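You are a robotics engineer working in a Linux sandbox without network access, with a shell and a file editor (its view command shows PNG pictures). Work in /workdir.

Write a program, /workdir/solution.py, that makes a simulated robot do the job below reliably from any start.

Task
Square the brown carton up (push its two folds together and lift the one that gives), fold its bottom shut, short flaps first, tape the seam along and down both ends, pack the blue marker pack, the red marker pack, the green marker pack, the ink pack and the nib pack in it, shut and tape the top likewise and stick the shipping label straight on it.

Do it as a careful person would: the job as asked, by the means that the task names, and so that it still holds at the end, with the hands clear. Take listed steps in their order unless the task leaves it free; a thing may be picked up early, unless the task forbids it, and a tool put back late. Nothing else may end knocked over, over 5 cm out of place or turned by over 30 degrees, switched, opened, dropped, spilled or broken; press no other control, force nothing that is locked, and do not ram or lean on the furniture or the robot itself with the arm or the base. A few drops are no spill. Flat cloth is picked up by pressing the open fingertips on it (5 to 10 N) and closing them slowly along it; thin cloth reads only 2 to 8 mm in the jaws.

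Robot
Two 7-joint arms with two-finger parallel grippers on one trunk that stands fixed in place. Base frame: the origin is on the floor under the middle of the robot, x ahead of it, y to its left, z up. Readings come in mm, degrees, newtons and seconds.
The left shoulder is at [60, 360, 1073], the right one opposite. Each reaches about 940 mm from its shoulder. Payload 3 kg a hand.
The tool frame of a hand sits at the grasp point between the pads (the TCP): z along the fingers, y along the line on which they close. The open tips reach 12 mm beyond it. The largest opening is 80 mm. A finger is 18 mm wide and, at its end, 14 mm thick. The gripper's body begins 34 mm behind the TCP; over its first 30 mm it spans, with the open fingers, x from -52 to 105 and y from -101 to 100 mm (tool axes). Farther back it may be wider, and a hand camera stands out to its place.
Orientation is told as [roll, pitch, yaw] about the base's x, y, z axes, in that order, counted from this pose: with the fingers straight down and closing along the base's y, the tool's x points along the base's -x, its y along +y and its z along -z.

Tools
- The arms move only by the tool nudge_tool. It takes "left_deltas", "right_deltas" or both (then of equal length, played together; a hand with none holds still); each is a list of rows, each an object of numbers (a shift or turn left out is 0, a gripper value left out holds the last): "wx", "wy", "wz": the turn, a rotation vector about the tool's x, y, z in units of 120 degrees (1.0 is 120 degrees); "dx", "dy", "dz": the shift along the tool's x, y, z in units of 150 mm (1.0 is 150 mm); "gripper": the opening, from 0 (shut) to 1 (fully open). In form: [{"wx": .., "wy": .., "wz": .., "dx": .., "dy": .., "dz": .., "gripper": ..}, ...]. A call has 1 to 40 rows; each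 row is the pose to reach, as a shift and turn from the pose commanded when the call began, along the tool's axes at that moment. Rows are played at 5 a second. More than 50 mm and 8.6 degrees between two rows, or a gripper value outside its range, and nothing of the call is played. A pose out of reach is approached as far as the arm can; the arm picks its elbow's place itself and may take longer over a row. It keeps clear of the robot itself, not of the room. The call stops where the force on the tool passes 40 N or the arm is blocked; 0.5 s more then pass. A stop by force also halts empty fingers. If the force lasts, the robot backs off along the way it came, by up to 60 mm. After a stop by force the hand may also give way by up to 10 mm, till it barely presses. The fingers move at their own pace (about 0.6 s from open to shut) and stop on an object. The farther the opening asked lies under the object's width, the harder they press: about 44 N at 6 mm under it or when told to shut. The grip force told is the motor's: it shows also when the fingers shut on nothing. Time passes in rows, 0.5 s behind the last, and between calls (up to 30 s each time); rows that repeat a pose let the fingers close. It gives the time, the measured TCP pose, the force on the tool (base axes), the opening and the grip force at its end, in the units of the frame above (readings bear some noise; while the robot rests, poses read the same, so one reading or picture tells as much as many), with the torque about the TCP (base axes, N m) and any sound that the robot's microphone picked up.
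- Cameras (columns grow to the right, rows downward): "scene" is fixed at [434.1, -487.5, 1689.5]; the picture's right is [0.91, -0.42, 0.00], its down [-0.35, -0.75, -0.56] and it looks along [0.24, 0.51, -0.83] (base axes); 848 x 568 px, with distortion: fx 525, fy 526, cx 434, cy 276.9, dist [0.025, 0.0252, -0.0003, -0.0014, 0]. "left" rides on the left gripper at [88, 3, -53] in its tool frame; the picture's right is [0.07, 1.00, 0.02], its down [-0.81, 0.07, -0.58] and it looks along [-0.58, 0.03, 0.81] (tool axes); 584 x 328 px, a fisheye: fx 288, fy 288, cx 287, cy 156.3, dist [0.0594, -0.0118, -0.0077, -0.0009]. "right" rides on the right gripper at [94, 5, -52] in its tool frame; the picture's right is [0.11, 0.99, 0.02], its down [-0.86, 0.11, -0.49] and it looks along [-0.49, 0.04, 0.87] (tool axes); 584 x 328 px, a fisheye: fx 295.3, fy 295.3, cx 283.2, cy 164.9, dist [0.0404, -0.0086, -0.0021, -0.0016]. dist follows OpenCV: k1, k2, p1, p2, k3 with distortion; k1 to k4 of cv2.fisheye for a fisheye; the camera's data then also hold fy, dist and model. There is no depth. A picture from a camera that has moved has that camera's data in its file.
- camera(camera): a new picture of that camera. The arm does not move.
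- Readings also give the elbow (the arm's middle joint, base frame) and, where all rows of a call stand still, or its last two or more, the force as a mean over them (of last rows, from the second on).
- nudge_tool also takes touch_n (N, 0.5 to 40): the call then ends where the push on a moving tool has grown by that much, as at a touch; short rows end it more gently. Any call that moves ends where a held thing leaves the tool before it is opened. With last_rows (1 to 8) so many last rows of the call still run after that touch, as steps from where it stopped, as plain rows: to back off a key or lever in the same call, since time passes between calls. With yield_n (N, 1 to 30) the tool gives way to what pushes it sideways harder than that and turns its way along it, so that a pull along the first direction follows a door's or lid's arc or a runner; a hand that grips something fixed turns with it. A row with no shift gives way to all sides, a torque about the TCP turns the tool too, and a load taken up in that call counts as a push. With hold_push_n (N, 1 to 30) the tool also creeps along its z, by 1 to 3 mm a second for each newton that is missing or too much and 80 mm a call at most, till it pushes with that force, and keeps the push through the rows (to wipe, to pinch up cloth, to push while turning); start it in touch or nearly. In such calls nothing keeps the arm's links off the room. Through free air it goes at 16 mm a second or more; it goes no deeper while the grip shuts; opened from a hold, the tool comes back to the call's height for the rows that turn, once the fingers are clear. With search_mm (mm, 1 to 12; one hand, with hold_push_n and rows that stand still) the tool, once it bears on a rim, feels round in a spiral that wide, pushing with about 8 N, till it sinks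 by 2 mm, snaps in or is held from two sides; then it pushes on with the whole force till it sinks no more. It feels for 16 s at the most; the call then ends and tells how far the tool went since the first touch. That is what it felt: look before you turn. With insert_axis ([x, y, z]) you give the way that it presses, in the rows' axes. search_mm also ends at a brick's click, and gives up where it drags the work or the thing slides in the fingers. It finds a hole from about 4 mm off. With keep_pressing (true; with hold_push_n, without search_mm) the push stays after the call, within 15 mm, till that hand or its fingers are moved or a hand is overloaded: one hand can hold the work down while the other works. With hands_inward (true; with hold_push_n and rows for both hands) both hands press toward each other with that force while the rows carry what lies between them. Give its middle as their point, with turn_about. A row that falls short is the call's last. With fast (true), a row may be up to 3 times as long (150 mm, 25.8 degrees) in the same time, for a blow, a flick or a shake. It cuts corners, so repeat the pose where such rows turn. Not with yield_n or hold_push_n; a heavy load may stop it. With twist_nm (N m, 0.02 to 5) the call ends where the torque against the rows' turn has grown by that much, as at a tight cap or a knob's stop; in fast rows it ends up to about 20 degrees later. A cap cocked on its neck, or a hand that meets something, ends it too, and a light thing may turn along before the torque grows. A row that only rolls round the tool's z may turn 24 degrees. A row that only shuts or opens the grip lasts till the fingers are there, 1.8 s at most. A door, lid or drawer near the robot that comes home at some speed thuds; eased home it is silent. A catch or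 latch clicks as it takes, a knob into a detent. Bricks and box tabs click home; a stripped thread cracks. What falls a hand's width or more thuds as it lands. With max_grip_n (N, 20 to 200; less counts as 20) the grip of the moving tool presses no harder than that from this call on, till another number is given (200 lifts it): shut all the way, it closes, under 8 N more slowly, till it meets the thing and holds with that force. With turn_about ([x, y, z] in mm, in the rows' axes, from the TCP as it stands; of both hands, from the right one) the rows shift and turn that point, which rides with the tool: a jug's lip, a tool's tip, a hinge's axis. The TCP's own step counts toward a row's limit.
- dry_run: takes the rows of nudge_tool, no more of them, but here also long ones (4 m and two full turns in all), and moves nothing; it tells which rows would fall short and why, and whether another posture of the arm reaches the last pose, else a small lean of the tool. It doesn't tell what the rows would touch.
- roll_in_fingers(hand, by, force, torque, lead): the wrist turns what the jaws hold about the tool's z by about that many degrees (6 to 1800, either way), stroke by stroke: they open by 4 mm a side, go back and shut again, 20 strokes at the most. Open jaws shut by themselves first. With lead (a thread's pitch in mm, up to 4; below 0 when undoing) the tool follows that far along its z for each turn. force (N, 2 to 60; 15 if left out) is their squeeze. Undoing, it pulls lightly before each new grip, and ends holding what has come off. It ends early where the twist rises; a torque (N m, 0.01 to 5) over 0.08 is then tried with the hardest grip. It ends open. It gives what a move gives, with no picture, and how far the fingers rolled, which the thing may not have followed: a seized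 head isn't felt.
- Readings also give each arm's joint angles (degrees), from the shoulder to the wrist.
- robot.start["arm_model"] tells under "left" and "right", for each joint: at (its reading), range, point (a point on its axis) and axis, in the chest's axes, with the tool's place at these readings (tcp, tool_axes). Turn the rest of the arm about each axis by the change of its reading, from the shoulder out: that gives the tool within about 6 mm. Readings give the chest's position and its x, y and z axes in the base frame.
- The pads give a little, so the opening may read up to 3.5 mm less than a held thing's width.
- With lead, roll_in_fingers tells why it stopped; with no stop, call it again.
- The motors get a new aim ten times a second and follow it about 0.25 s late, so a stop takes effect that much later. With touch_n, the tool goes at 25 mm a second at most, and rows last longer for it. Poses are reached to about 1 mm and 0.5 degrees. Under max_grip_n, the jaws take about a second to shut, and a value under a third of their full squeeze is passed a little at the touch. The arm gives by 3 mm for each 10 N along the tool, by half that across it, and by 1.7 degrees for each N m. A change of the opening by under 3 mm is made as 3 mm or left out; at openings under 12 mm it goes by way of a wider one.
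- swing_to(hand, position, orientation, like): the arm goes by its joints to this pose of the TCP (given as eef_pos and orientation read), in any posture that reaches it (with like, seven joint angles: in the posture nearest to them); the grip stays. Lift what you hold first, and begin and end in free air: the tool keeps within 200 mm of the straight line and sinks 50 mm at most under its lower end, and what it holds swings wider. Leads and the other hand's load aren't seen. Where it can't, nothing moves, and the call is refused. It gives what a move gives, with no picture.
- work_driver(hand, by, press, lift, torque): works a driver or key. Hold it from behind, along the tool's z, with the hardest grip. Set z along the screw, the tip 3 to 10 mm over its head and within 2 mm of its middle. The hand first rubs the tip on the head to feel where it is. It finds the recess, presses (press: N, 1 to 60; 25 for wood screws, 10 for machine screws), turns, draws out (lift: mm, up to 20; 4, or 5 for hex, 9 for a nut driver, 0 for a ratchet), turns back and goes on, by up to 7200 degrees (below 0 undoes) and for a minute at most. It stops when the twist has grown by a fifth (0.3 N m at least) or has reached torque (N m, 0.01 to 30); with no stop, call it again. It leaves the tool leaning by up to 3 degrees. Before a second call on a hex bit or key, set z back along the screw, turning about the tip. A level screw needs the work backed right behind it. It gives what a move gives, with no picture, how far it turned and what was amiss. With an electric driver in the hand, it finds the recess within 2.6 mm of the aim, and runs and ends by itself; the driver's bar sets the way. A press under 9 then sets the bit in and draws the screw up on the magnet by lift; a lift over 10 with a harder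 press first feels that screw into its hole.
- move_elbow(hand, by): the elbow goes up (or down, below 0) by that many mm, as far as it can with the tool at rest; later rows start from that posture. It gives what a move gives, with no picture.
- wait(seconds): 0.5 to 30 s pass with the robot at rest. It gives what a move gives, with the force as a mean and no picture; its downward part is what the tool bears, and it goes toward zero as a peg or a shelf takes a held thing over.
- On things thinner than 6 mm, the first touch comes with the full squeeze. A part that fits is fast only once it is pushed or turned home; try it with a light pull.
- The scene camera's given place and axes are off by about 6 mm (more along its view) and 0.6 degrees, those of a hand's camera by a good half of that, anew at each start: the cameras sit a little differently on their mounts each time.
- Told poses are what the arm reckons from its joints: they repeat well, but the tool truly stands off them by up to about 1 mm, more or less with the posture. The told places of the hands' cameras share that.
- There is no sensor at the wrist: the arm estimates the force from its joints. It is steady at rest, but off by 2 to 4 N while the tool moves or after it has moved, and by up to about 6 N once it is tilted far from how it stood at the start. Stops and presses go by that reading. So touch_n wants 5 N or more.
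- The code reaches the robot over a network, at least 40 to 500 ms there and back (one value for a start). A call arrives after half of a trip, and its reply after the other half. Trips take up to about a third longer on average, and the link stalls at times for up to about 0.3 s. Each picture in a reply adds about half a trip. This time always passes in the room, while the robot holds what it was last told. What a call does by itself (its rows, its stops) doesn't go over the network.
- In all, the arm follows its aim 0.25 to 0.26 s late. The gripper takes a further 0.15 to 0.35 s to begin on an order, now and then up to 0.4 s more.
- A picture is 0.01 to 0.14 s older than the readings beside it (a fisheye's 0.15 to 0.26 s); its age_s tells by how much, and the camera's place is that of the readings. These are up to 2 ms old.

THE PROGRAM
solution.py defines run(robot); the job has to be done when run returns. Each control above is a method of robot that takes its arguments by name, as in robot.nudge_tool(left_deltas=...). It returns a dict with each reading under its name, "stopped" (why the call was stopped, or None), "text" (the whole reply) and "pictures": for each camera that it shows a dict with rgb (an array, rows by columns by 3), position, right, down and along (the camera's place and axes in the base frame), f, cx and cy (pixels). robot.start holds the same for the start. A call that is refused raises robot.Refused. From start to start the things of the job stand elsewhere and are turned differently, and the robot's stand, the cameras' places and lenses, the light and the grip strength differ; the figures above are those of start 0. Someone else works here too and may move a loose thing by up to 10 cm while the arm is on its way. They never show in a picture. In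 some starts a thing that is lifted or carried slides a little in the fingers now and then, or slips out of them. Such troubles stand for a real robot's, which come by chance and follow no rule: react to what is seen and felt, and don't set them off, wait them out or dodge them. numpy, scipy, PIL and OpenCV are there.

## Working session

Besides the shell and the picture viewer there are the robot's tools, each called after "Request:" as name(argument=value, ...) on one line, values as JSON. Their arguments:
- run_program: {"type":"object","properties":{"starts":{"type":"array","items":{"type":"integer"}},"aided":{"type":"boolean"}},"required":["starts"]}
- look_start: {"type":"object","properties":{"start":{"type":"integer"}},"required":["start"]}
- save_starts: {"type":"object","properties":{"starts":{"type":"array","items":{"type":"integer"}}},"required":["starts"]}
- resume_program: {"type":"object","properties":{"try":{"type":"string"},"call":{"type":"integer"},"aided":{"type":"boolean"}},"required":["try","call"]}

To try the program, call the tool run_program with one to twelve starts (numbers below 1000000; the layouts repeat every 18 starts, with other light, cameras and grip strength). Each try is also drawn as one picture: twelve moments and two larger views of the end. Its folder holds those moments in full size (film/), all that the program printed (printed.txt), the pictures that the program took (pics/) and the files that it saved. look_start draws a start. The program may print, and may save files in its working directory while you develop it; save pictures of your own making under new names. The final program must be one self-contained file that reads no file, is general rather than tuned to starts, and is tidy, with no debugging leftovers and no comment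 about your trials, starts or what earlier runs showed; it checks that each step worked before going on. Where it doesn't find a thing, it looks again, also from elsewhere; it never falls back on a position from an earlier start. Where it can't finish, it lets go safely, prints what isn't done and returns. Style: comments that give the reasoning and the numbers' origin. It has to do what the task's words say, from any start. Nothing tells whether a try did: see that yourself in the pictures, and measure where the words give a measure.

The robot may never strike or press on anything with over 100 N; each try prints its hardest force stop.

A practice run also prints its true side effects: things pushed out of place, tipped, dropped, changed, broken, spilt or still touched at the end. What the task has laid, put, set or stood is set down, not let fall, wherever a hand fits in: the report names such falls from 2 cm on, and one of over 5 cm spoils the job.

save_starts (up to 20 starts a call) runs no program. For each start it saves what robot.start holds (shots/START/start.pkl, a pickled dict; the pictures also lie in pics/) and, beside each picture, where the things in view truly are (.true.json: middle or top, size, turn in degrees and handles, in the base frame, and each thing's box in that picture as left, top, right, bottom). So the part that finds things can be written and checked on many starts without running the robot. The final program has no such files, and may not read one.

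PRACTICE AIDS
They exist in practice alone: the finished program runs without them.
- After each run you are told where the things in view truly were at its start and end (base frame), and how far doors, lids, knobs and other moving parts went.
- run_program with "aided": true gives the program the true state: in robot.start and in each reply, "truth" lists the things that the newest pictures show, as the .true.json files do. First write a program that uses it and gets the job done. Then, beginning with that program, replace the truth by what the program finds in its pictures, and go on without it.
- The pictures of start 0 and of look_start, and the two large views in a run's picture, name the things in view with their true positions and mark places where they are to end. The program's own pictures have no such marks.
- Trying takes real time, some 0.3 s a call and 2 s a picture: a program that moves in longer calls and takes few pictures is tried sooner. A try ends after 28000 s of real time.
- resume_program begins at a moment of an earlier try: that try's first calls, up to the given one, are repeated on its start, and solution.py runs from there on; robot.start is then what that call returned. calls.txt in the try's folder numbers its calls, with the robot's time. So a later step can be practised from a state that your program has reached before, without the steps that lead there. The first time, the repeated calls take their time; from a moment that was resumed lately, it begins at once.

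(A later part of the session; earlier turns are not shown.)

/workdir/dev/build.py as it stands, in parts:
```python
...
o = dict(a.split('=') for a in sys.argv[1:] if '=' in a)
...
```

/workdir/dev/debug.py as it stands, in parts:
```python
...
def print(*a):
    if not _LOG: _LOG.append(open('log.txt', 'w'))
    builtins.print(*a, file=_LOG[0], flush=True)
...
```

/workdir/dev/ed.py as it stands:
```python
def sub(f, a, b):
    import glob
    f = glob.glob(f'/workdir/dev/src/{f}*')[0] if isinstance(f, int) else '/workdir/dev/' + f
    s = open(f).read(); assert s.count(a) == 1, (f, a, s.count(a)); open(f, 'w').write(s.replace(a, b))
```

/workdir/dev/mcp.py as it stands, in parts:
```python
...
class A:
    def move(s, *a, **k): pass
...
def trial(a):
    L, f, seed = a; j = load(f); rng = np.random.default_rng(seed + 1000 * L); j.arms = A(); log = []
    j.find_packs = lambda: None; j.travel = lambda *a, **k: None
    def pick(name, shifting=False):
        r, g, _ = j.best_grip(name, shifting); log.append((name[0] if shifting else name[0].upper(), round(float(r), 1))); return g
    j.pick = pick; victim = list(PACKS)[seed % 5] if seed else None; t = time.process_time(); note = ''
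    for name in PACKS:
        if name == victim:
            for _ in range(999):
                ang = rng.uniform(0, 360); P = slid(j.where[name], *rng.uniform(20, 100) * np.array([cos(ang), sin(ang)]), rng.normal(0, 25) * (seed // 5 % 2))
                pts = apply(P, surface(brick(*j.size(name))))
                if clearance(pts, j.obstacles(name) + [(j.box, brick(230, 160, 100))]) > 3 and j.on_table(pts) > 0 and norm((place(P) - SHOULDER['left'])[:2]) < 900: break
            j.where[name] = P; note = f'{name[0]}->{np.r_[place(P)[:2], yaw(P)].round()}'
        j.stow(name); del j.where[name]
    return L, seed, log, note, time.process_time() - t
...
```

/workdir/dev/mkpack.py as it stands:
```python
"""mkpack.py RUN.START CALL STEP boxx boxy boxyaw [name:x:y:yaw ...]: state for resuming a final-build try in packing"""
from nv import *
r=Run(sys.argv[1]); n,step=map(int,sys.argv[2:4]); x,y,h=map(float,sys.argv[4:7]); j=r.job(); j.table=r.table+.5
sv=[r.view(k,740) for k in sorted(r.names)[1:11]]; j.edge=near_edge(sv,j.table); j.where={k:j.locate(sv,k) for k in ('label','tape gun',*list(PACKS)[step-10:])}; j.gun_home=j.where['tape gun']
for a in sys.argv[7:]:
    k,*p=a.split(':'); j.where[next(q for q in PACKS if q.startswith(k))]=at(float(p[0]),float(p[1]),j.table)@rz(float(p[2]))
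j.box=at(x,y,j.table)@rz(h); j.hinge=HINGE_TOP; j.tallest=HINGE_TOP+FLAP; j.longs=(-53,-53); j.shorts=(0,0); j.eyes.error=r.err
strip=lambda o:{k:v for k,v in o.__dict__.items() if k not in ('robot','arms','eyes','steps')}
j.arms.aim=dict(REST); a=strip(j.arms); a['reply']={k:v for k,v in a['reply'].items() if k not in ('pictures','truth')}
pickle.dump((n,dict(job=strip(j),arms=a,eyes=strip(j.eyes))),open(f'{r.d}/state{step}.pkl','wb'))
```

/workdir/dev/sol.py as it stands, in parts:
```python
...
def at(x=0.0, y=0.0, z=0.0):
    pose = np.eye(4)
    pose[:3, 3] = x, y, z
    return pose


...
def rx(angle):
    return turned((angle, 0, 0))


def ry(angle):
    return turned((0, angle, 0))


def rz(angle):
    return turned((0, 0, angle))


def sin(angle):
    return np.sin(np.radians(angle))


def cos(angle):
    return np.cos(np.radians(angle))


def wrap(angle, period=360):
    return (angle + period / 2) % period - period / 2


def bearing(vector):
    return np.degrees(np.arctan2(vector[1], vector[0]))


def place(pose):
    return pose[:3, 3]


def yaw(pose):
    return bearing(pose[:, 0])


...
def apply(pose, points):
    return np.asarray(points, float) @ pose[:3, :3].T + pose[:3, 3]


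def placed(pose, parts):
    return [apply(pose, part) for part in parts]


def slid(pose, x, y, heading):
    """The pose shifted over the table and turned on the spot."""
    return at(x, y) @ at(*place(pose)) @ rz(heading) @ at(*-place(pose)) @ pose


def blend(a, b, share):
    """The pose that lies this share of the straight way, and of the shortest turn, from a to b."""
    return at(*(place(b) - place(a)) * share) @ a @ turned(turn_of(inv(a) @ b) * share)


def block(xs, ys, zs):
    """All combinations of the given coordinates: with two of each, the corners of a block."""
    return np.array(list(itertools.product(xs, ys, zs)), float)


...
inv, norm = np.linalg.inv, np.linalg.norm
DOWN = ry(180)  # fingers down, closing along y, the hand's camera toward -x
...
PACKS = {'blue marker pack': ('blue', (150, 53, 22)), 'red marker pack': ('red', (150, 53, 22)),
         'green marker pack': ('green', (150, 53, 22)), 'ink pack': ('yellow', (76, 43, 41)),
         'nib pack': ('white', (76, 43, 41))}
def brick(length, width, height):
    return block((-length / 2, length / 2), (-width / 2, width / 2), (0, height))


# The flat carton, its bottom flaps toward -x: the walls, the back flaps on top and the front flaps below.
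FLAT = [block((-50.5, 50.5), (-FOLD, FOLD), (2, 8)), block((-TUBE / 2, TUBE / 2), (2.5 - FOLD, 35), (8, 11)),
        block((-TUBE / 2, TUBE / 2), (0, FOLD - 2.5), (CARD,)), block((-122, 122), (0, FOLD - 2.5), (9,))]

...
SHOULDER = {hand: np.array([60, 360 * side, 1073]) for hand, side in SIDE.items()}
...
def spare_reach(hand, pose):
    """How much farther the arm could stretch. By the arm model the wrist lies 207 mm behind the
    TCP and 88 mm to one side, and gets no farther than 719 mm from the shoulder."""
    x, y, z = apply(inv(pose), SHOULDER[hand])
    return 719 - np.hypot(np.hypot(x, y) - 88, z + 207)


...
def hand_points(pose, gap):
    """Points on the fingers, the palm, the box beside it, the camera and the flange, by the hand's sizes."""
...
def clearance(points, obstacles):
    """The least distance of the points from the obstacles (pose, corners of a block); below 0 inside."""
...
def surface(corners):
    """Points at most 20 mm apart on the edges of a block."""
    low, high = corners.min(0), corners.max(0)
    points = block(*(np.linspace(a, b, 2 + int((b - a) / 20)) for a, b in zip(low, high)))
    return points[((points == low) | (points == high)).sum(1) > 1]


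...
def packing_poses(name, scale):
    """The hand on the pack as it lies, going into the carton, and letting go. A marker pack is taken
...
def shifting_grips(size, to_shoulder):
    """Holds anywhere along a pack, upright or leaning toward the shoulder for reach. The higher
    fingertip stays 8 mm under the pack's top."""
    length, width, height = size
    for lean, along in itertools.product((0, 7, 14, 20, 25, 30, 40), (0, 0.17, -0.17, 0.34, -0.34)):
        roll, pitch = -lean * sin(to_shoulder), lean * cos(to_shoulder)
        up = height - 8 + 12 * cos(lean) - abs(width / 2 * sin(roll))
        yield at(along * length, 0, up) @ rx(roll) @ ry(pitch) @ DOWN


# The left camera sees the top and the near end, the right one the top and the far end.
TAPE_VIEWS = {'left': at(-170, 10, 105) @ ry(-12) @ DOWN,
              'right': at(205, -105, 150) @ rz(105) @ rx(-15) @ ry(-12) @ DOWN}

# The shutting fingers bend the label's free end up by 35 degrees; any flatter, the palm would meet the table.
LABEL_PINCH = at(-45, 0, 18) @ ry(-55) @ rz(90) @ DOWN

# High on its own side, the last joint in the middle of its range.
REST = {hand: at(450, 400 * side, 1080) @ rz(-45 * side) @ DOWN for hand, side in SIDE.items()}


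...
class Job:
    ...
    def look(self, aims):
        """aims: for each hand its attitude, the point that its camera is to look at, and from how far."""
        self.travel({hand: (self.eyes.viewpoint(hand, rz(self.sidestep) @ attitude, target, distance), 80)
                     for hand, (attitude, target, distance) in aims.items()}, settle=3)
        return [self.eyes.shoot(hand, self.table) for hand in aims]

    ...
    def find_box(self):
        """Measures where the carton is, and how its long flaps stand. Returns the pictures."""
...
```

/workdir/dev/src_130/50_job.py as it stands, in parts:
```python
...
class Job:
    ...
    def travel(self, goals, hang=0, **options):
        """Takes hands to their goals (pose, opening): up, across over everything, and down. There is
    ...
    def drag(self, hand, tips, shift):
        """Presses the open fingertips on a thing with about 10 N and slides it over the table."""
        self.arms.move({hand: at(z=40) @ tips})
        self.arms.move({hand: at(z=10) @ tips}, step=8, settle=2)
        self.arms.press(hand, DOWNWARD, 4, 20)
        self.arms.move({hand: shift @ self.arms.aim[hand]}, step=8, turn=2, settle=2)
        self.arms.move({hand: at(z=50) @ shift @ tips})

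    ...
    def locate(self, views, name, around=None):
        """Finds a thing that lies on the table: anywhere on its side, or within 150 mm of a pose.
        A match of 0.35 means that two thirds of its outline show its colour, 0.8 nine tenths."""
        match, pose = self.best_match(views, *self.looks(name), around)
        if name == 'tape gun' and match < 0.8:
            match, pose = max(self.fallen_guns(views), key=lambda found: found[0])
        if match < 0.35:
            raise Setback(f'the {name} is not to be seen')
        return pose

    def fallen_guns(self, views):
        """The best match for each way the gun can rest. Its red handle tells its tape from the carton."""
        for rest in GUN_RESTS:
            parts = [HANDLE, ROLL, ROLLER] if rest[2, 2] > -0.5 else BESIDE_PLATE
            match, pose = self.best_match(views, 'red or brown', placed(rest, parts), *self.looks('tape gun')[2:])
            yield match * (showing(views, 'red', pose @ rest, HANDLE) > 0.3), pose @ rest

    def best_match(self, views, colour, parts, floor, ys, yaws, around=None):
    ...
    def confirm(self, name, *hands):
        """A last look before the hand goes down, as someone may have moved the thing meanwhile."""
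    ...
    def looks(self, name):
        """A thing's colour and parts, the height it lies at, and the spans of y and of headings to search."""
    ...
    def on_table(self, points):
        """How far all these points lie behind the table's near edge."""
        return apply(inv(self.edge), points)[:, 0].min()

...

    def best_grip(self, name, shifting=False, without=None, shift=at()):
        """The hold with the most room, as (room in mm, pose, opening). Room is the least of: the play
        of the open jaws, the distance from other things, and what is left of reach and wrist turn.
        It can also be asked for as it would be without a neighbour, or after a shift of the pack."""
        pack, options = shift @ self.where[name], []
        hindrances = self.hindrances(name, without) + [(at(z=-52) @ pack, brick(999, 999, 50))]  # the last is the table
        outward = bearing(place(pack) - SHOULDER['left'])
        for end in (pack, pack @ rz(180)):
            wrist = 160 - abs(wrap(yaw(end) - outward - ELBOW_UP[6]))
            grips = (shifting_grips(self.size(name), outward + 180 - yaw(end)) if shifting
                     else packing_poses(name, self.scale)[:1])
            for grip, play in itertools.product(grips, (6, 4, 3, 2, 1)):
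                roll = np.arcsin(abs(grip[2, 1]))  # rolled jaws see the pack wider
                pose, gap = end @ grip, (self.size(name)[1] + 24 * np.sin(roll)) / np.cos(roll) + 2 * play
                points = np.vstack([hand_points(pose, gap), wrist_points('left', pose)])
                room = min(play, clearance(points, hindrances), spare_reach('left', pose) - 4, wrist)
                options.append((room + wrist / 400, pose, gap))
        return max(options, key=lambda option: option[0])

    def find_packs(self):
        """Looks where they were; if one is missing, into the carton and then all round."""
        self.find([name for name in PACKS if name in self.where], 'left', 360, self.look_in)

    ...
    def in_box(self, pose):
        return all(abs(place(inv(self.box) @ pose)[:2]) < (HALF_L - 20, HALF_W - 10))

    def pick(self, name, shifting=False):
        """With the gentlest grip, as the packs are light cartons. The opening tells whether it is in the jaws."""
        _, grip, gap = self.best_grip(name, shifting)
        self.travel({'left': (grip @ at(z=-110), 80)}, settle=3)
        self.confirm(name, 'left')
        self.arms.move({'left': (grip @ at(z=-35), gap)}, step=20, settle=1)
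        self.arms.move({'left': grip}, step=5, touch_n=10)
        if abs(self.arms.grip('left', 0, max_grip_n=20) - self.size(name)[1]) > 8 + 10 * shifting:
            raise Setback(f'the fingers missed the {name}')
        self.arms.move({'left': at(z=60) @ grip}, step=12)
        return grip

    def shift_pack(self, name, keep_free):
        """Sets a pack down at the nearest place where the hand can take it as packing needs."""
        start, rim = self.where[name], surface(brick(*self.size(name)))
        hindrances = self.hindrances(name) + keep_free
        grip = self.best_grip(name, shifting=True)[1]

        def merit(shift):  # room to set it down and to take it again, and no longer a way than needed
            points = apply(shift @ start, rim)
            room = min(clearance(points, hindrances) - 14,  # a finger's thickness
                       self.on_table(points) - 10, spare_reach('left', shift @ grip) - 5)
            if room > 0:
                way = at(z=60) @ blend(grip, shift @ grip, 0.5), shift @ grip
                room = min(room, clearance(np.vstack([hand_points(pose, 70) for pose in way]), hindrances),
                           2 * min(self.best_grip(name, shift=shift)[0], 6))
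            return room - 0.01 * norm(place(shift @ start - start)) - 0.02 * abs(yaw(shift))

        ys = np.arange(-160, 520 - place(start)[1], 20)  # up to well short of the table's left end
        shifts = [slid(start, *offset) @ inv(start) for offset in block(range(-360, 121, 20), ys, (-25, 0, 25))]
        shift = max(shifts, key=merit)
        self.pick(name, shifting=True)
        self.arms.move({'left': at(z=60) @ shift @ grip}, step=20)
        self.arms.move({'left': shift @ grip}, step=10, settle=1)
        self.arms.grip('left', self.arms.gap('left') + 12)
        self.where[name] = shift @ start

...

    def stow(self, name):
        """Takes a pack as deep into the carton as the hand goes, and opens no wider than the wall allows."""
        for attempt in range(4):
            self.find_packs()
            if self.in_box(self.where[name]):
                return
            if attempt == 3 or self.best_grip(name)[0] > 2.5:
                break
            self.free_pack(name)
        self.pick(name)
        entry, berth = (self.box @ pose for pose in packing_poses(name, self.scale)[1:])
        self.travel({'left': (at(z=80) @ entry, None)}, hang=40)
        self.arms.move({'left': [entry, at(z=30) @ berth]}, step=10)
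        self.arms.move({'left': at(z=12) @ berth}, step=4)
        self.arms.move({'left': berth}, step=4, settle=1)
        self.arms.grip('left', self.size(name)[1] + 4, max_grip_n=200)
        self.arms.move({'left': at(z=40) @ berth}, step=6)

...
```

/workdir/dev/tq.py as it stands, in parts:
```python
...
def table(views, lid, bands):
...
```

```bash
cd /workdir/dev; cat ../runs/132_start265/log.txt; sed -n 640,730p src/50_job.py; grep -n "drawn_in\|on_edge" src/*.py
```

```text
== end call=589 t=0 real=0 lab[444,118,74,87,0,74,74] c=[567,31,784],90,90 ft=-52
inset 18.34286874236716 clear 30.60190581461145 6.0 93.50982980317895
  ink pack: [920,317,54] m0.97 find err [0.4,-0.5,0.5,-0.3]
  nib pack: [752,352,81] m0.92 find err [0.0,0.8,0.5,-0.1]
after [920.0, 318.0, 750.0] -126.0 0 [732.0, 769.0]
        return self.gun_slip

    def with_slip(self, pose):
        """The hand's pose that makes up for how far the gun has slid."""
        return pose @ inv(GUN_GRIP) @ at(-self.gun_slip) @ GUN_GRIP

    def roll(self, *stops, step=4, twist=0):
        """Each stop: the roller's place along the seam, its height, and the gun's lean."""
        way = [self.with_slip(self.box @ roller(*stop)) @ rz(twist) for stop in stops]
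        self.arms.move({'right': way}, step=step, turn=4, settle=2)

    def tape_end(self, end, depths, lean):
        """Rolls over an end wall with about 4 N. Tape comes off with a rip every 20 mm; where none is
        heard, the wrist turns on. That prises weak jaws open a little, and then they pass on more force."""
        def push():
            return abs((arms.torque('right') - free) @ self.box[:3, 1]) / lever

        arms, twist, heights = self.arms, 0, self.hinge - np.array(depths)
        self.roll((end * (ROLLER_AT_END + 5), heights[0], lean), step=12)
        lever, free, rips = place(roller(0, 0, lean))[2] / 1000, arms.torque('right'), arms.heard.count('rip')
        for due, height in enumerate(heights, rips + 1):
            stop = end * (ROLLER_AT_END - 42 * lever), height, lean  # the wrist gives more, the longer the lever
            self.roll(stop, twist=twist)
            while arms.heard.count('rip') < due and abs(twist) < 15 and push() < 6:
                twist += end
                self.roll(stop, twist=twist)
        return twist

    def tape(self):
        """Up the far end, along the seam and down the near end. The roller would catch on the carton's
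        edges, so it rounds them in the air."""
        arms, box, hinge = self.arms, self.box, self.hinge
        wall, top = ROLLER_AT_END, hinge + CARD / 2 + 12
        self.carry_gun(box @ GUN_ASIDE)
        self.roll((wall + 16, 130, 0), step=30)
        # The left hand shuts the long flaps and holds the carton until the tape does.
        tips = box @ at(0, FLAP * (sin(self.longs[0]) - sin(self.longs[1])) / 2)
        self.travel({'left': (tips @ straddle(hinge, 95), 80)})
        arms.move({'left': tips @ straddle(hinge, 62)}, step=12)
        way = [(box @ straddle(hinge, up), gap) for up, gap in ((58, 50), (43, 34), (28, 30), (13, 30))]
        arms.move({'left': way}, step=5, settle=2)  # the fingers close in along the arcs of the flaps' tips
        if arms.lag('left')[2] > 12:
            raise Setback('the long flaps did not shut')
        arms.press('left', DOWNWARD, 6, 12)
        if self.see_slip():  # on the longer lever, the fingers could not press the roller on
            raise Setback('the tape gun has slid in the fingers')
        self.tape_end(1, (40, 22, 5), -8)
        self.roll((wall, hinge - 2, -8), (wall + 2, top + 4, -8), (wall - 10, top + 14, -4), (100, top + 14, 0))
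        # Tape sticks from 4.5 N on; 3.7 mm give 7 N. Where the roller lands tells how the gun sits in the fingers.
        arms.press('right', DOWNWARD, 3.7, 25)
        self.gun_slip = place(arms.pose('right') - box @ roller(100, top, 0))[2]
        self.roll((20, top - 3.7, -5))
        # The tape now holds the flaps. The left hand makes way, and steadies the carton for the near end.
        arms.move({'left': [(box @ straddle(hinge, 80), 80), (box @ at(-60, 140) @ straddle(hinge, 100), 0),
                            box @ at(-80, 240, 100) @ hold_top(hinge)]}, step=20)
        self.roll((-102, top - 3.7, -15))
        self.roll((-106, top + 5, -15), (-wall, top + 5, -40), (-wall - 5, top - 3, -50), step=12)
        arms.move({'left': [box @ at(0, 100, 80) @ hold_top(hinge), box @ at(z=5) @ hold_top(hinge)]})
        arms.press('left', DOWNWARD, 8, 25)
        twist = self.tape_end(-1, (5, 22, 40), -50)
        for lean in (-47, -44, -41, -38, -35):  # this brings the blade to the wall
            self.roll((5 - wall, hinge - 40, lean), twist=twist)
            if arms.heard[-1:] == ['snap']:  # cut, and no more tape has come off since
                self.longs = self.shorts = TAPED
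                break
        self.roll((-40 - wall, hinge - 40, lean), step=8)
        self.roll((-30 - wall, hinge - 10, -15), step=15)
        if self.shorts != TAPED:
            raise Setback('the tape was not cut')

    def put_gun(self):
        """From wherever the taping ended: up off the carton, aside, and down as it was taken up."""
        now, way = self.arms.aim['right'], gun_rise(self.where['tape gun'])[::-1]
        along = place(inv(self.box) @ now)[0]
        clear = at(*self.box[:3, 0] * np.clip(along, -15, 15)) @ now
        with contextlib.suppress(Setback):  # the taping may have ended at a joint's stop
            self.carry_gun(clear)
        self.rest('left')
        clear = at(z=max(0, self.table + self.hinge + 240 + self.see_slip() - place(now)[2])) @ clear
        aside = at(*-200 * self.box[:3, 1]) @ clear, self.with_slip(self.box @ GUN_ASIDE)
        self.carry_gun(clear, *aside, self.with_slip(way[0]))
        self.see_slip()
        self.arms.move({'right': [self.with_slip(pose) for pose in way]}, step=15, settle=2)
        self.arms.grip('right', 56)
        self.arms.move({'right': at(z=100) @ self.arms.aim['right']})

    def return_gun(self):
        """It has to end within 50 mm and 30 degrees of where it lay; the limits here leave a margin."""
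        for limit in (20, 30, 40):
            self.fetch_gun()
            off = inv(self.gun_home) @ self.where['tape gun']
src/20_arms.py:140:def drawn_in(hand, pose):
src/30_vision.py:238:        return drawn_in(hand, at(*target - apply(attitude @ self.mount[hand], (0, 0, distance))) @ attitude)
src/40_poses.py:117:def on_edge(gun):
src/50_job.py:95:            return drawn_in(hand, at(z=max(0, self.table + self.tallest + 60 - lowest)) @ pose)
src/50_job.py:525:        opening = 80 if on_edge(self.where['tape gun']) else 56
src/50_job.py:526:        self.travel({'right': (drawn_in('right', at(z=80) @ grip), opening)})  # from the feeder's height on, slowly
src/50_job.py:546:        ways = [way(at(along, -17), 0 if on_edge(start) else 18) for along in (-68, -130)]
src/50_job.py:547:        if on_edge(start):
src/50_job.py:550:        if self.gun_home is None or on_edge(start) or room((grip, end)) > 0:
src/50_job.py:598:        leaning = drawn_in('right', self.gun_home @ at(40, 52) @ rx(30) @ at(0, 29, place(grip)[2] - self.table) @ DOWN)
src/50_job.py:610:            if on_edge(gun):
src/50_job.py:628:        way = [drawn_in('right', blend(*leg, share)) for leg in legs for share in (0.25, 0.5, 0.75, 1)]
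src/50_job.py:748:        self.travel({hand: (drawn_in(hand, lid @ pose), 80) for hand, pose in TAPE_VIEWS.items()}, settle=3)
```

```bash
cd /workdir/dev; cp -r src src_133pre; cat > /tmp/e.py <<'E'
import sys; sys.path.insert(0,'/workdir/dev')
from ed import sub
sub(15, '''

# The flat carton, its bottom''', '''

def edgewise(size):
    """A pack that stands on its edge, in the level frame under its middle."""
    return rx(90) @ at(0, size[1] / 2, -size[2] / 2)


def on_edge(pose):
    return abs(pose[2, 2]) < 0.5


# The flat carton, its bottom''')
sub(40, '''def on_edge(gun):
    return abs(gun[2, 2]) < 0.5


''', '')
sub(40, '''        yield at(along * length, 0, up) @ rx(roll) @ ry(pitch) @ DOWN

''', '''        yield at(along * length, 0, up) @ rx(roll) @ ry(pitch) @ DOWN


def raking_tips(size, outward):
    """Up to 40 mm beyond the reach of any hold, the outer finger's pad can still press on the near part
    of a pack's top. The hand is rolled, and opened till the inner finger is 6 mm over the table."""
    length, width, height = size
    rim = 0.5 / max(abs(cos(outward)) / length, abs(sin(outward)) / width)
    gap = (height - 6) / sin(30) - 14
    for inset in np.linspace(min(rim, gap * cos(30) - 8), 4, 10):
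        yield rz(outward) @ at(inset - rim, 0, height) @ ry(-30) @ rz(-90) @ DOWN @ at(0, -gap / 2, -12), gap

''')
sub(50, '''        match, pose = self.best_match(views, *self.looks(name), around)
        if name == 'tape gun' and match < 0.8:
            match, pose = max(self.fallen_guns(views), key=lambda found: found[0])
''', '''        colour, parts, *spans = self.looks(name)
        match, pose = self.best_match(views, colour, parts, *spans, around)
        if name == 'tape gun' and match < 0.8:
            match, pose = max(self.fallen_guns(views), key=lambda found: found[0])
        if 'marker' in name and match < 0.8 and not self.in_box(pose):  # after a fall it may stand on its edge
            rest = edgewise(self.size(name))
            better, level = self.best_match(views, colour, placed(rest, parts), *spans, around)
            if better > match + 0.15:
                match, pose = better, level @ rest
''')
sub(50, '''    def best_grip(self, name, shifting=False, without=None, shift=at()):
        """The hold with the most room, as (room in mm, pose, opening). Room is the least of: the play
        of the open jaws, the distance from other things, and what is left of reach and wrist turn.
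        It can also be asked for as it would be without a neighbour, or after a shift of the pack."""
        pack, options = shift @ self.where[name], []
''', '''    def as_it_lies(self, name):
        """The level frame under a pack's middle, and the pack's length, width and height in that frame."""
        pose, size = self.where[name], self.size(name)
        return (pose @ inv(edgewise(size)), size[[0, 2, 1]]) if on_edge(pose) else (pose, size)

    def best_grip(self, name, shifting=False, without=None, goal=None):
        """The hold with the most room, as (room in mm, pose, opening). Room is the least of: the play
        of the open jaws, the distance from other things, and what is left of reach and wrist turn.
        It can also be asked for as it would be without a neighbour, or with the pack flat at a goal."""
        (pack, size), options = self.as_it_lies(name) if goal is None else (goal, self.size(name)), []
''')
sub(50, '''            grips = (shifting_grips(self.size(name), outward + 180 - yaw(end)) if shifting
                     else packing_poses(name, self.scale)[:1])
''', '''            grips = shifting_grips(size, outward + 180 - yaw(end)) if shifting else packing_poses(name, self.scale)[:1]
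''')
sub(50, "(self.size(name)[1] + 24 * np.sin(roll))", "(size[1] + 24 * np.sin(roll))")
sub(50, '''    def find_packs(self):
''', '''    def best_rake(self, name, without=None):
        """The same for drawing in a pack that lies farther than the 800 mm which the upright hand
        reaches. Its room counts as 1.5 mm at most, so that any good hold is preferred."""
        (pack, size), hindrances, options = self.as_it_lies(name), self.hindrances(name, without), []
        outward = (place(pack) - SHOULDER['left'])[:2]
        for tips, gap in raking_tips(size, bearing(outward) - yaw(pack)):
            room = min(clearance(hand_points(pack @ tips, gap), hindrances), spare_reach('left', pack @ tips)) - 4
            options.append((min(room, 1.5, norm(outward) - 800), pack @ tips, gap))
        return max(options, key=lambda option: option[0])

    def find_packs(self):
''')
sub(50, "max_grip_n=20) - self.size(name)[1]) > 8", "max_grip_n=20) - self.as_it_lies(name)[1][1]) > 8")
s=open('/workdir/dev/src/50_job.py').read()
a=s.index('    def shift_pack('); b=s.index('    def stow(')
s=s[:a]+'''    def rake(self, name):
        _, tips, gap = self.best_rake(name)
        inward = bearing(SHOULDER['left'] - place(tips))
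        self.travel({'left': (tips @ at(z=-110), 80)}, settle=3)
        self.confirm(name, 'left')
        self.arms.grip('left', gap)
        self.drag('left', tips, at(60 * cos(inward), 60 * sin(inward)))

    def shift_pack(self, name, keep_free):
        """Sets a pack down at the nearest place where the hand can take it as packing needs. One that
        stands on its edge is set down beside that place and tipped over onto it."""
        (start, size), rim = self.as_it_lies(name), surface(brick(*self.size(name)))
        hindrances = self.hindrances(name) + keep_free
        grip = inv(start) @ self.best_grip(name, shifting=True)[1]
        release = at(0, -sum(size[1:]) / 2 * on_edge(self.where[name])) @ grip

        def merit(goal):  # room to set it down and to take it again, and no longer a way than needed
            points = np.vstack([apply(goal, rim), apply(goal @ release @ inv(grip), surface(brick(*size)))])
            room = min(clearance(points, hindrances) - 14,  # a finger's thickness
                       self.on_table(points) - 10, spare_reach('left', goal @ release) - 5)
            if room > 0:
                way = at(z=60) @ blend(start @ grip, goal @ release, 0.5), goal @ release, goal @ grip
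                room = min(room, clearance(np.vstack([hand_points(pose, 70) for pose in way]), hindrances),
                           2 * min(self.best_grip(name, goal=goal)[0], 6))
            return room - 0.01 * norm(place(goal - start)) - 0.02 * abs(wrap(yaw(goal) - yaw(start)))

        ys = np.arange(-160, 520 - place(start)[1], 20)  # up to well short of the table's left end
        goal = max((slid(start, *offset) for offset in block(range(-360, 121, 20), ys, (-25, 0, 25))), key=merit)
        self.pick(name, shifting=True)
        self.arms.move({'left': at(z=60) @ goal @ release}, step=20)
        self.arms.move({'left': goal @ release}, step=10, settle=1)
        self.arms.grip('left', self.arms.gap('left') + 12)
        self.arms.move({'left': goal @ grip}, step=5)
        self.where[name] = goal

    def free_pack(self, name):
        """Moves a pack that cannot be taken as it lies, or else the neighbour that keeps the hand from it."""
        def room(pack, without=None):
            return max(self.best_grip(pack, True, without)[0], self.best_rake(pack, without)[0])

        others, keep_free = [other for other in PACKS if other in self.where and other != name], []
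        gains = {other: min(room(other), room(name, other), 3.5) - 1 for other in others}
        if gains and max(gains.values()) > room(name):
            pack, size = self.as_it_lies(name)
            name, keep_free = max(gains, key=gains.get), [(pack, brick(*size + (0, 160, 0)))]
        if self.best_rake(name)[0] == room(name):
            self.rake(name)
        else:
            self.shift_pack(name, keep_free)

'''+s[b:]
open('/workdir/dev/src/50_job.py','w').write(s)
sub(50, "if attempt == 3 or self.best_grip(name)[0] > 2.5:", "if attempt == 3 or self.best_grip(name)[0] > 2.5 and not on_edge(self.where[name]):")
sub(50, '''        self.arms.move({'left': at(z=60) @ grip}, step=12)
        return grip
''', '''        self.arms.move({'left': at(z=60) @ grip}, step=12)
''')
sub('mcp.py', "    j.pick = pick;", '''    def rake(name):
        r, t, _ = j.best_rake(name); log.append(('~' + name[0], round(float(r) + 1.5, 1))); i = bearing(SHOULDER['left'] - place(t))
        if r > -3: j.where[name] = at(60 * cos(i), 60 * sin(i)) @ j.where[name]
    j.rake = rake
    j.pick = pick;''')
sub('mcp.py', "< 900: break", "< 925: break")
sub('mcp.py', "            j.where[name] = P; note = f'{name[0]}->{np.r_[place(P)[:2], yaw(P)].round()}'", "            E = 'marker' in name and seed // 10 % 2; j.where[name] = P @ edgewise(j.size(name)) if E else P; note = f'{name[0]}{\"E\" * E}->{np.r_[place(P)[:2], yaw(P), norm((place(P) - SHOULDER[\"left\"])[:2])].round()}'")
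sub('mcp.py', "log.append((name[0] if shifting else name[0].upper(), round(float(r), 1)))", "r = -99 if not shifting and on_edge(j.where[name]) else r; log.append((name[0] if shifting else name[0].upper(), round(float(r), 1)))")
E
python3 /tmp/e.py; python3 --version; python3 build.py; grep -n "\.pick(" src/*.py; time python3 mcp.py 20
```

```text
Python 3.13.15
src/50_job.py:900:        self.pick(name, shifting=True)
src/50_job.py:931:        self.pick(name)
[0, 1, 2, 3, 4, 5, 6, 7, 8, 9, 10, 11, 12, 13, 14, 15, 16, 17]
Still running in the background as job /tmp/bash_jobs.1000/2e07e93f9edb (pid 23568).
```

```bash
cat /tmp/bash_jobs.1000/2e07e93f9edb/std{out,err}
```

```text
Python 3.13.15
src/50_job.py:900:        self.pick(name, shifting=True)
src/50_job.py:931:        self.pick(name)
[0, 1, 2, 3, 4, 5, 6, 7, 8, 9, 10, 11, 12, 13, 14, 15, 16, 17]
360 trials; tight 20 under 1: 1 mean picks 7.19 undisturbed [5, 8, 6, 6, 7, 7, 7, 8, 7, 7, 8, 6, 6, 8, 7, 7, 7, 7] cpu 8.0
15 9 n->[874.  87. 154. 858.] B6.3 R4.0 G6.3 i6.3 I6.3 ~n3.0 n-0.3 N6.3
6 3 i->[932. 300.  67. 874.] B6.3 R4.0 G6.1 i1.9 I6.2 n6.3 N6.3
5 13 i->[937. 171. 100. 897.] B6.3 R6.3 G6.3 ~i3.0 i2.0 I6.3 n6.3 N6.3
17 0  B6.1 R3.4 G6.0 i6.3 I6.3 n2.0 N6.3
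17 1 r->[613. 192.  82. 577.] B6.1 R6.0 G6.0 i6.3 I6.3 n2.0 N6.3
17 2 g->[811. 196.  89. 769.] B6.1 R3.4 G3.0 i6.3 I6.3 n2.0 N6.3
17 3 i->[873. 334.  78. 814.] B6.1 R3.4 G6.0 i6.3 I6.1 n2.0 N6.3
17 5 b->[600. 204. 108. 562.] b6.4 B6.0 R3.4 G6.0 i6.3 I6.3 n2.0 N6.3
17 6 r->[687. 248.  67. 637.] B6.1 R4.1 G6.0 i6.3 I6.3 n2.0 N6.3
17 7 g->[829. 269. 106. 774.] B6.1 R3.4 G2.5 i6.3 I6.3 n2.0 N6.3
17 8 i->[883. 336. 130. 823.] B6.1 R3.4 G6.0 i6.4 I6.4 n2.0 N6.3
17 10 bE->[579. 209.  81. 540.] b6.3 B6.1 R3.4 G6.0 i6.3 I6.3 n2.0 N6.3
17 11 rE->[722. 247.  82. 672.] B6.1 r6.3 R6.1 G6.0 i6.3 I6.3 n2.0 N6.3
17 12 gE->[742. 209.  89. 699.] B6.1 R3.4 g6.3 G6.0 i6.3 I6.3 n2.0 N6.3

real	24m22.529s
user	48m0.921s
sys	0m0.336s
```

```bash
cd /workdir/dev; python3 build.py from=130.265:13 last=15
```

```text
resume 130_start265 call 589
```

Request:
resume_program(try="130_start265", call=589, aided=true)

```text
start 265: the program ran to its end; ended at 1395 s after 110 calls; force stops 0; side effects: marker pack was let fall 2 cm into its place; picture: runs/133_start265/film.png
truly, at the start (base frame, mm): brown carton middle [665.0, 104.0, 733.0], turned -71.0 degrees; marker pack middle [777.0, 362.0, 742.0], turned 91.0 degrees; brown carton inside top [623.0, 90.0, 810.0], turned -71.0 degrees; marker pack middle [700.0, 340.0, 742.0], turned -83.0 degrees; marker pack middle [622.0, 376.0, 742.0], turned 94.0 degrees; ink pack middle [941.0, 374.0, 750.0], turned -127.0 degrees; nib pack middle [845.0, 386.0, 750.0], turned -80.0 degrees; shipping label middle [762.0, -413.0, 807.0], turned -93.0 degrees; brown carton back bottom flap middle [629.0, -66.0, 742.0], turned to 0.0 degrees (shut 90.0, open 0.0); red tape gun middle [732.0, -240.0, 761.0], turned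 41.0 degrees; brown carton back wall middle [713.0, -38.0, 742.0], turned to 178.0 degrees (shut 90.0, open 0.0); brown carton back top flap middle [797.0, -9.0, 742.0], turned to 0.0 degrees (shut 90.0, open 0.0); brown carton front bottom flap middle [581.0, 76.0, 733.0], turned to 0.0 degrees (shut 90.0, open 0.0); brown carton left bottom flap middle [573.0, 110.0, 740.0], turned to 0.0 degrees (shut 90.0, open 0.0); brown carton left wall middle [653.0, 138.0, 740.0], turned to 2.0 degrees (shut 90.0, open 0.0); brown carton front top flap middle [749.0, 133.0, 733.0], turned to 0.0 degrees (shut 90.0, open 0.0)
truly, at the end (base frame, mm): brown carton middle [564.0, 32.0, 784.0], turned 91.0 degrees; marker pack middle [677.0, 18.0, 749.0], turned -101.0 degrees; brown carton inside top [641.0, 32.0, 739.0], turned 91.0 degrees; marker pack middle [609.0, 41.0, 749.0], turned -103.0 degrees; marker pack middle [675.0, 32.0, 769.0], turned 79.0 degrees; ink pack middle [615.0, 87.0, 778.0], turned -100.0 degrees; nib pack middle [611.0, 7.0, 778.0], turned -99.0 degrees; shipping label middle [762.0, -413.0, 807.0], turned -93.0 degrees; brown carton right top flap middle [640.0, 144.0, 869.0], turned to 0.3 degrees (shut 90.0, open 0.0); brown carton front top flap middle [534.0, 31.0, 858.0], turned to -52.2 degrees (shut 90.0, open 0.0); brown carton back top flap middle [749.0, 34.0, 857.0], turned to -54.2 degrees (shut 90.0, open 0.0); brown carton left top flap middle [642.0, -79.0, 869.0], turned to -0.2 degrees (shut 90.0, open 0.0); brown carton right wall middle [640.0, 144.0, 784.0], turned to 89.8 degrees (shut 90.0, open 0.0); brown carton back wall middle [718.0, 33.0, 784.0], turned to 90.2 degrees (shut 90.0, open 0.0); brown carton left wall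 middle [642.0, -79.0, 784.0], turned to 89.8 degrees (shut 90.0, open 0.0); brown carton right bottom flap middle [641.0, 106.0, 737.0], turned to 89.7 degrees (shut 90.0, open 0.0)
truly, parts that move: brown carton back bottom flap turns from 90 (shut) to 0 (open) degrees: 0 at the start, 0 to 90.1 on the way, 90 at the end; brown carton back wall turns from 90 (shut) to 0 (open) degrees: 178 at the start, 90.2 to 178 on the way, 90.2 at the end; brown carton back top flap turns from 90 (shut) to 0 (open) degrees: 0 at the start, -54.4 to 0 on the way, -54.2 at the end; brown carton front bottom flap turns from 90 (shut) to 0 (open) degrees: 0 at the start, 0 to 90.1 on the way, 90 at the end; brown carton left bottom flap turns from 90 (shut) to 0 (open) degrees: 0 at the start, 0 to 89.8 on the way, 89.7 at the end; brown carton left wall turns from 90 (shut) to 0 (open) degrees: 2 at the start, 2 to 89.8 on the way, 89.8 at the end; brown carton front top flap turns from 90 (shut) to 0 (open) degrees: 0 at the start, -79.5 to 0 on the way, -52.2 at the end; brown carton right top flap turns from 90 (shut) to 0 (open) degrees: 0.3 at the start, 0.3 to 0.3 on the way, 0.3 at the end
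```

```bash
cd /workdir/dev; cat ../runs/133_start265/log.txt | cut -c1-150; grep -E "rake|drag" ../runs/133_start265/trace.txt | cut -c1-130; python3 mkpack.py 130.257 498 12 654 -2 -85; python3 build.py from=130.257:12 last=13
```

```text
== 13 packing the ink pack call=589 t=0 real=0 c=[567,31,784],90,90 ft=-52 rw=90
  box: [645,31,-90] moved [0,1,0] [-54,-56] m0.74 err [0.2,1.0,2.5,-0.1] bt=-54 ft=-52 lw rb rw  m[14,35,16,-12,0,26] m[-9,-33,16,-14,0,26] m[0,32,36,
  ink pack: [965,316,54] m0.98 find err [1.4,-0.4,0.5,0.2]
  nib pack: [776,348,90] m0.91 find err [-0.1,0.8,0.5,-0.3]
  ink pack: [965,316,54] m0.98 confirm err [1.1,-0.0,0.5,0.0]
  ink pack: [905,318,54] m0.97 find err [0.8,0.1,0.5,-0.1]
  nib pack: [736,355,75] m0.92 find err [0.1,0.8,0.5,-0.6]
  ink pack: [905,318,54] m0.97 find err [1.3,0.3,0.5,0.3]
  nib pack: [736,355,75] m0.9 find err [0.3,1.1,0.5,-0.7]
  ink pack: [905,318,54] m0.97 confirm err [1.2,-0.3,0.5,0.3]
  ink pack: [848,256,56] m0.96 find err [1.0,-0.8,0.5,-0.3]
  nib pack: [736,355,76] m0.92 find err [0.0,0.9,0.5,-0.3]
  ink pack: [847,256,55] m0.99 confirm err [-0.1,-0.5,0.5,-0.5]
  ink pack: [614,85,80] m1.0 pack err [-0.7,-1.7,-26.5,-0.5]
== 14 packing the nib pack call=667 t=1338 real=105 c=[565,32,784],91,90 bt=-54 ft=-52 lw=90 rb=90 rw=90
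  box: [642,32,-89] moved [-2,-3,1] [-54,-56] m0.76 err [0.9,0.2,2.5,-0.3] bt=-54 ft=-52 lw rb rw  m[15,35,16,-12,0,26] m[-9,-33,16,-14,0,26] m[1,33,3
  nib pack: [736,355,76] m0.92 find err [0.0,1.1,0.5,-0.2]
  nib pack: [738,354,76] m0.91 confirm err [1.5,0.5,0.5,0.5]
  nib pack: [610,-1,80] m1.0 pack err [-0.7,-7.6,-26.5,-1.1]
== end call=699 t=1394 real=146 lab[447,114,74,86,0,74,74] c=[564,32,784],91,90 bt=-54 ft=-52 lw=90 rb=90 rw=90
603 travel:892<rake:1661 L[875,320,277] swing e[0.3,0.2,0.1] F[-2,-2,0] t3.8 q[0,39,4,81,-4,30,-88] c=[567,31,784],90,90 bb=90 bt=
604 travel:897<rake:1661 L[875,320,131] e[-0.3,0.3,-0.2] F[-2,-1,0] g79.4 T[-0.0,-0.2,-0.1] q[0,52,3,81,-6,17,-86] c=[567,31,784],
605 confirm:997<rake:1662 cam left
606 rake:1663<free_pack:1704 L[875,320,131] e[-0.2,0.3,-0.1] F[-2,-1,0] g49.5 T[-0.0,-0.2,-0.1] q[0,52,3,81,-6,17,-86] c=[567,31,7
607 drag:914<rake:1664 L[930,317,76] e[-0.8,0.0,-0.6] F[-1,-2,0] g49.5 T[0.2,-0.1,-0.1] q[1,72,4,52,-6,26,-88] c=[567,31,784],90,9
608 drag:915<rake:1664 L[930,317,46] e[-0.6,0.5,-0.2] F[-1,-2,1] g49.5 T[0.1,-0.1,0.1] q[1,78,4,47,-6,26,-88] c=[567,31,784],90,90
609 drag:916<rake:1664 L[930,317,41] e[0.1,0.0,0.1] F[-2,-2,2] g49.5 T[0.3,-0.1,0.1] q[1,79,4,45,-6,26,-88] c=[567,31,784],90,90 b
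610 drag:916<rake:1664 L[930,317,38] e[0.3,0.5,0.0] F[-2,-1,1] g49.5 T[0.1,-0.2,0.1] q[1,80,4,44,-6,26,-88] c=[567,31,784],90,90 b
611 drag:916<rake:1664 L[930,317,34] e[0.4,0.5,0.8] F[-2,-1,1] g49.6 T[0.2,-0.2,0.0] q[1,80,4,43,-6,26,-88] c=[567,31,784],90,90 b
612 drag:916<rake:1664 L[930,317,30] e[1.2,0.1,3.0] F[-4,-1,7] g49.6 T[0.1,-0.4,0.0] q[1,81,4,42,-6,26,-88] c=[567,31,784],90,90 b
613 drag:916<rake:1664 L[930,317,29] e[1.3,0.1,3.9] F[-4,-1,7] g50.0 T[0.1,-0.4,0.1] q[1,81,4,42,-6,26,-88] c=[567,31,784],90,90 b
614 drag:917<rake:1664 L[870,320,29] e[1.0,-0.0,3.8] F[1,-4,6] g50.3 T[0.2,-0.3,0.1] q[0,64,3,76,-8,10,-85] c=[567,31,784],90,90 b
615 drag:918<rake:1664 L[870,320,86] e[-0.4,-0.2,-0.4] F[-2,-2,0] g49.5 T[0.4,-0.3,-0.2] q[0,57,3,80,-8,13,-85] c=[567,31,784],90,
resume 130_start257 call 498
```

Request:
resume_program(try="130_start257", call=498, aided=true)

```text
refused: call: 1 to 497 in that try
```

```bash
cd /workdir/dev; wc -l ../runs/130_start257/calls.txt; sed -n '430,497p' ../runs/130_start257/calls.txt | cut -c1-90 | awk '{printf "%s | ", $0} END {print ""}' | cut -c1-3500
```

```text
497 ../runs/130_start257/calls.txt
430 816.6 s swing_to | 431 818.2 s nudge_tool | 432 818.3 s camera | 433 820.8 s swing_to | 434 822.5 s nudge_tool | 435 822.6 s camera | 436 824.9 s swing_to | 437 826.5 s nudge_tool | 438 826.6 s camera | 439 832.9 s swing_to | 440 834.9 s nudge_tool | 441 835.0 s camera | 442 836.5 s nudge_tool | 443 838.0 s nudge_tool | 444 839.0 s nudge_tool | 445 842.0 s swing_to | 446 843.0 s nudge_tool | 447 844.7 s swing_to | 448 846.8 s swing_to | 449 849.2 s nudge_tool | 450 849.3 s camera | 451 849.5 s camera | 452 851.2 s swing_to | 453 852.2 s nudge_tool | 454 855.0 s swing_to | 455 856.6 s nudge_tool | 456 856.7 s camera | 457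 859.3 s swing_to | 458 860.9 s nudge_tool | 459 861.0 s camera | 460 863.1 s swing_to | 461 864.7 s nudge_tool | 462 864.8 s camera | 463 867.9 s swing_to | 464 870.3 s nudge_tool | 465 870.4 s camera | 466 873.0 s swing_to | 467 874.6 s nudge_tool | 468 874.7 s camera | 469 878.1 s swing_to | 470 880.4 s nudge_tool | 471 880.5 s camera | 472 882.0 s nudge_tool | 473 883.4 s nudge_tool | 474 884.5 s nudge_tool | 475 888.3 s swing_to | 476 889.3 s nudge_tool | 477 892.1 s swing_to | 478 893.9 s swing_to | 479 896.3 s nudge_tool | 480 896.4 s camera | 481 896.6 s camera | 482 898.8 s swing_to | 483 899.8 s nudge_tool | 484 902.7 s swing_to | 485 904.3 s nudge_tool | 486 904.4 s camera | 487 907.0 s swing_to | 488 908.6 s nudge_tool | 489 908.7 s camera | 490 911.6 s swing_to | 491 913.8 s nudge_tool | 492 914.0 s camera | 493 915.5 s nudge_tool | 494 916.9 s nudge_tool | 495 918.0 s nudge_tool | 496 921.7 s swing_to | 497 922.7 s nudge_tool | 
```

```bash
cd /workdir/dev; python3 mkpack.py 130.257 497 12 654 -2 -85; python3 build.py from=130.257:12 last=13
```

```text
resume 130_start257 call 497
```

Request:
resume_program(try="130_start257", call=497, aided=true)

```text
start 257: the program ran to its end; ended at 987 s after 38 calls; force stops 0; side effects: marker pack was let fall 3 cm into its place; marker pack was let fall 3 cm into its place; picture: runs/134_start257/film.png
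truly, at the start (base frame, mm): brown carton middle [690.0, 107.0, 749.0], turned -98.0 degrees; marker pack middle [828.0, 333.0, 757.0], turned -93.0 degrees; brown carton inside top [645.0, 113.0, 825.0], turned -98.0 degrees; marker pack middle [618.0, 335.0, 757.0], turned -88.0 degrees; marker pack middle [745.0, 371.0, 757.0], turned -100.0 degrees; ink pack middle [923.0, 249.0, 766.0], turned -83.0 degrees; nib pack middle [921.0, 399.0, 766.0], turned -67.0 degrees; shipping label middle [695.0, -436.0, 822.0], turned -65.0 degrees; brown carton back bottom flap middle [581.0, -29.0, 758.0], turned to 0.0 degrees (shut 90.0, open 0.0); brown carton right bottom flap middle [579.0, -64.0, 751.0], turned to -0.0 degrees (shut 90.0, open 0.0); brown carton left bottom flap middle [611.0, 154.0, 755.0], turned to 0.0 degrees (shut 90.0, open 0.0); brown carton back wall middle [668.0, -41.0, 758.0], turned to 178.0 degrees (shut 90.0, open 0.0); brown carton front bottom flap middle [602.0, 120.0, 749.0], turned to 0.0 degrees (shut 90.0, open 0.0); brown carton left wall middle [695.0, 142.0, 755.0], turned to 2.0 degrees (shut 90.0, open 0.0); brown carton back top flap middle [756.0, -54.0, 758.0], turned to 0.0 degrees (shut 90.0, open 0.0); red tape gun middle [749.0, -257.0, 776.0], turned -29.0 degrees
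truly, at the end (base frame, mm): brown carton middle [582.0, -14.0, 800.0], turned 97.0 degrees; marker pack middle [693.0, -11.0, 765.0], turned 84.0 degrees; brown carton inside top [658.0, -5.0, 755.0], turned 97.0 degrees; marker pack middle [622.0, 3.0, 765.0], turned 84.0 degrees; marker pack middle [689.0, 0.0, 786.0], turned 85.0 degrees; ink pack middle [923.0, 249.0, 766.0], turned -83.0 degrees; nib pack middle [921.0, 399.0, 766.0], turned -67.0 degrees; shipping label middle [695.0, -436.0, 822.0], turned -65.0 degrees; brown carton right top flap middle [645.0, 106.0, 884.0], turned to 0.3 degrees (shut 90.0, open 0.0); brown carton back top flap middle [765.0, 8.0, 873.0], turned to -52.8 degrees (shut 90.0, open 0.0); brown carton front top flap middle [552.0, -18.0, 874.0], turned to -52.1 degrees (shut 90.0, open 0.0); brown carton left top flap middle [672.0, -116.0, 884.0], turned to -0.4 degrees (shut 90.0, open 0.0); brown carton back wall middle [734.0, 4.0, 799.0], turned to 90.1 degrees (shut 90.0, open 0.0); brown carton right wall middle [645.0, 106.0, 799.0], turned to 89.9 degrees (shut 90.0, open 0.0); brown carton left wall middle [672.0, -116.0, 799.0], turned to 89.9 degrees (shut 90.0, open 0.0); brown carton right bottom flap middle [649.0, 68.0, 752.0], turned to 89.7 degrees (shut 90.0, open 0.0)
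truly, parts that move: brown carton back bottom flap turns from 90 (shut) to 0 (open) degrees: 0 at the start, -2.3 to 90.1 on the way, 89.9 at the end; brown carton right bottom flap turns from 90 (shut) to 0 (open) degrees: -0 at the start, -0 to 107.6 on the way, 89.7 at the end; brown carton left bottom flap turns from 90 (shut) to 0 (open) degrees: 0 at the start, 0 to 106.7 on the way, 89.7 at the end; brown carton back wall turns from 90 (shut) to 0 (open) degrees: 178 at the start, 45 to 178 on the way, 90.1 at the end; brown carton front bottom flap turns from 90 (shut) to 0 (open) degrees: 0 at the start, -1 to 90 on the way, 89.9 at the end; brown carton left wall turns from 90 (shut) to 0 (open) degrees: 2 at the start, 2 to 135 on the way, 89.9 at the end; brown carton back top flap turns from 90 (shut) to 0 (open) degrees: 0 at the start, -103 to 1.3 on the way, -52.8 at the end; brown carton left top flap turns from 90 (shut) to 0 (open) degrees: 0 at the start, -5.8 to 0.2 on the way, -0.4 at the end
```

```bash
cd /workdir/dev; cat ../runs/134_start257/log.txt | cut -c1-150; grep -E "shift_pack" ../runs/134_start257/trace.txt | cut -c1-110
```

```text
== 12 packing the green marker pack call=497 t=0 real=0 c=[578,-11,800],95,90 ft=-52
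  box: [656,-3,-84] moved [1,2,1] [-54,-57] m0.79 err [-0.4,1.7,1.5,0.7] bt=-53 ft=-52 lw rb rw  m[11,33,18,-14,0,28] m[-12,-36,18,-13,0,28]
  green marker pack: [695,279,78] m0.98 find err [0.9,0.5,0.5,0.3]
  ink pack: [924,251,96] m0.98 find err [1.4,1.6,0.5,-0.9]
  nib pack: [920,401,114] m0.94 find err [-0.6,2.0,0.5,0.9]
  green marker pack: [695,280,78] m0.98 find err [0.7,0.6,0.5,0.2]
  ink pack: [924,251,96] m0.98 find err [1.0,1.8,0.5,-0.9]
  nib pack: [920,401,114] m0.93 find err [-1.1,2.0,0.5,0.5]
  green marker pack: [694,279,78] m0.99 confirm err [0.4,0.2,0.5,0.4]
  green marker pack: [694,-2,84] m1.0 pack err [0.7,9.2,-6.5,0.4]
== end call=535 t=987 real=64 lab[435,-5,74,-71,0,74,76] c=[582,-14,800],97,90 bt=-53 ft=-52 lw=90 rb=90 rw=90
```

```bash
cd /workdir/dev; cat > x.py <<'E'

def extra(job):
    SPY.step = 'x'; arms = job.arms; arms.reply = SPY.start; name = 'green marker pack'
    job.find_box(); job.find_packs(); L, W, H = job.size(name)
    for roll in (90, 80, 100, 70, 85, 95, 60, 75, 105, 90, 80, 100, 70, 50):
        P = job.where[name]; P = P @ rz(180 * (yaw(P) > 0)); g = at(0, 0, H - 6) @ DOWN
        job.travel({'left': (P @ at(z=40) @ g, 75)}); arms.move({'left': P @ g}, step=10, settle=1); arms.grip('left', 0, max_grip_n=20)
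        arms.move({'left': at(z=130) @ P @ g}, step=30)
        goal = at(700, 240, job.table + 108) @ ry(-roll) @ rz(-90) @ DOWN
        goal = slid(goal, 0, 0, 15)
        arms.move({'left': [at(z=30) @ goal, goal]}, settle=2)
        arms.move({'left': (goal, 80)})
        arms.move({'left': goal @ at(z=-140)}, step=141, fast=True, settle=3)
        job.look({'left': (rz(-90) @ ry(10) @ DOWN, (700, 260, job.table), 400)})
        x = max((x for x in SPY.fresh if x['name'] == 'marker pack'), key=lambda x: x['centre'][1])
        print('drop', roll, x['centre'], x['yaw'], x.get('tilt'), SPY.n)
        job.where[name] = at(*x['centre'][:2], job.table) @ rz(x['yaw'])
        if 40 < np.ptp(x['foot_top_z']) < 60: break
    job.rest('left')
    strip = lambda o: {k: v for k, v in o.__dict__.items() if k not in ('robot', 'arms', 'eyes', 'steps')}
    a = strip(job.arms); a['reply'] = {k: v for k, v in a['reply'].items() if k not in ('pictures', 'truth')}
    pickle.dump((SPY.n, dict(job=strip(job), arms=a, eyes=strip(job.eyes))), open('state12.pkl', 'wb'))
    SPY.step = 'packing'; job.pack(name)
E
python3 build.py from=130.257:12 last=12 x=x.py
```

```text
resume 130_start257 call 497
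```

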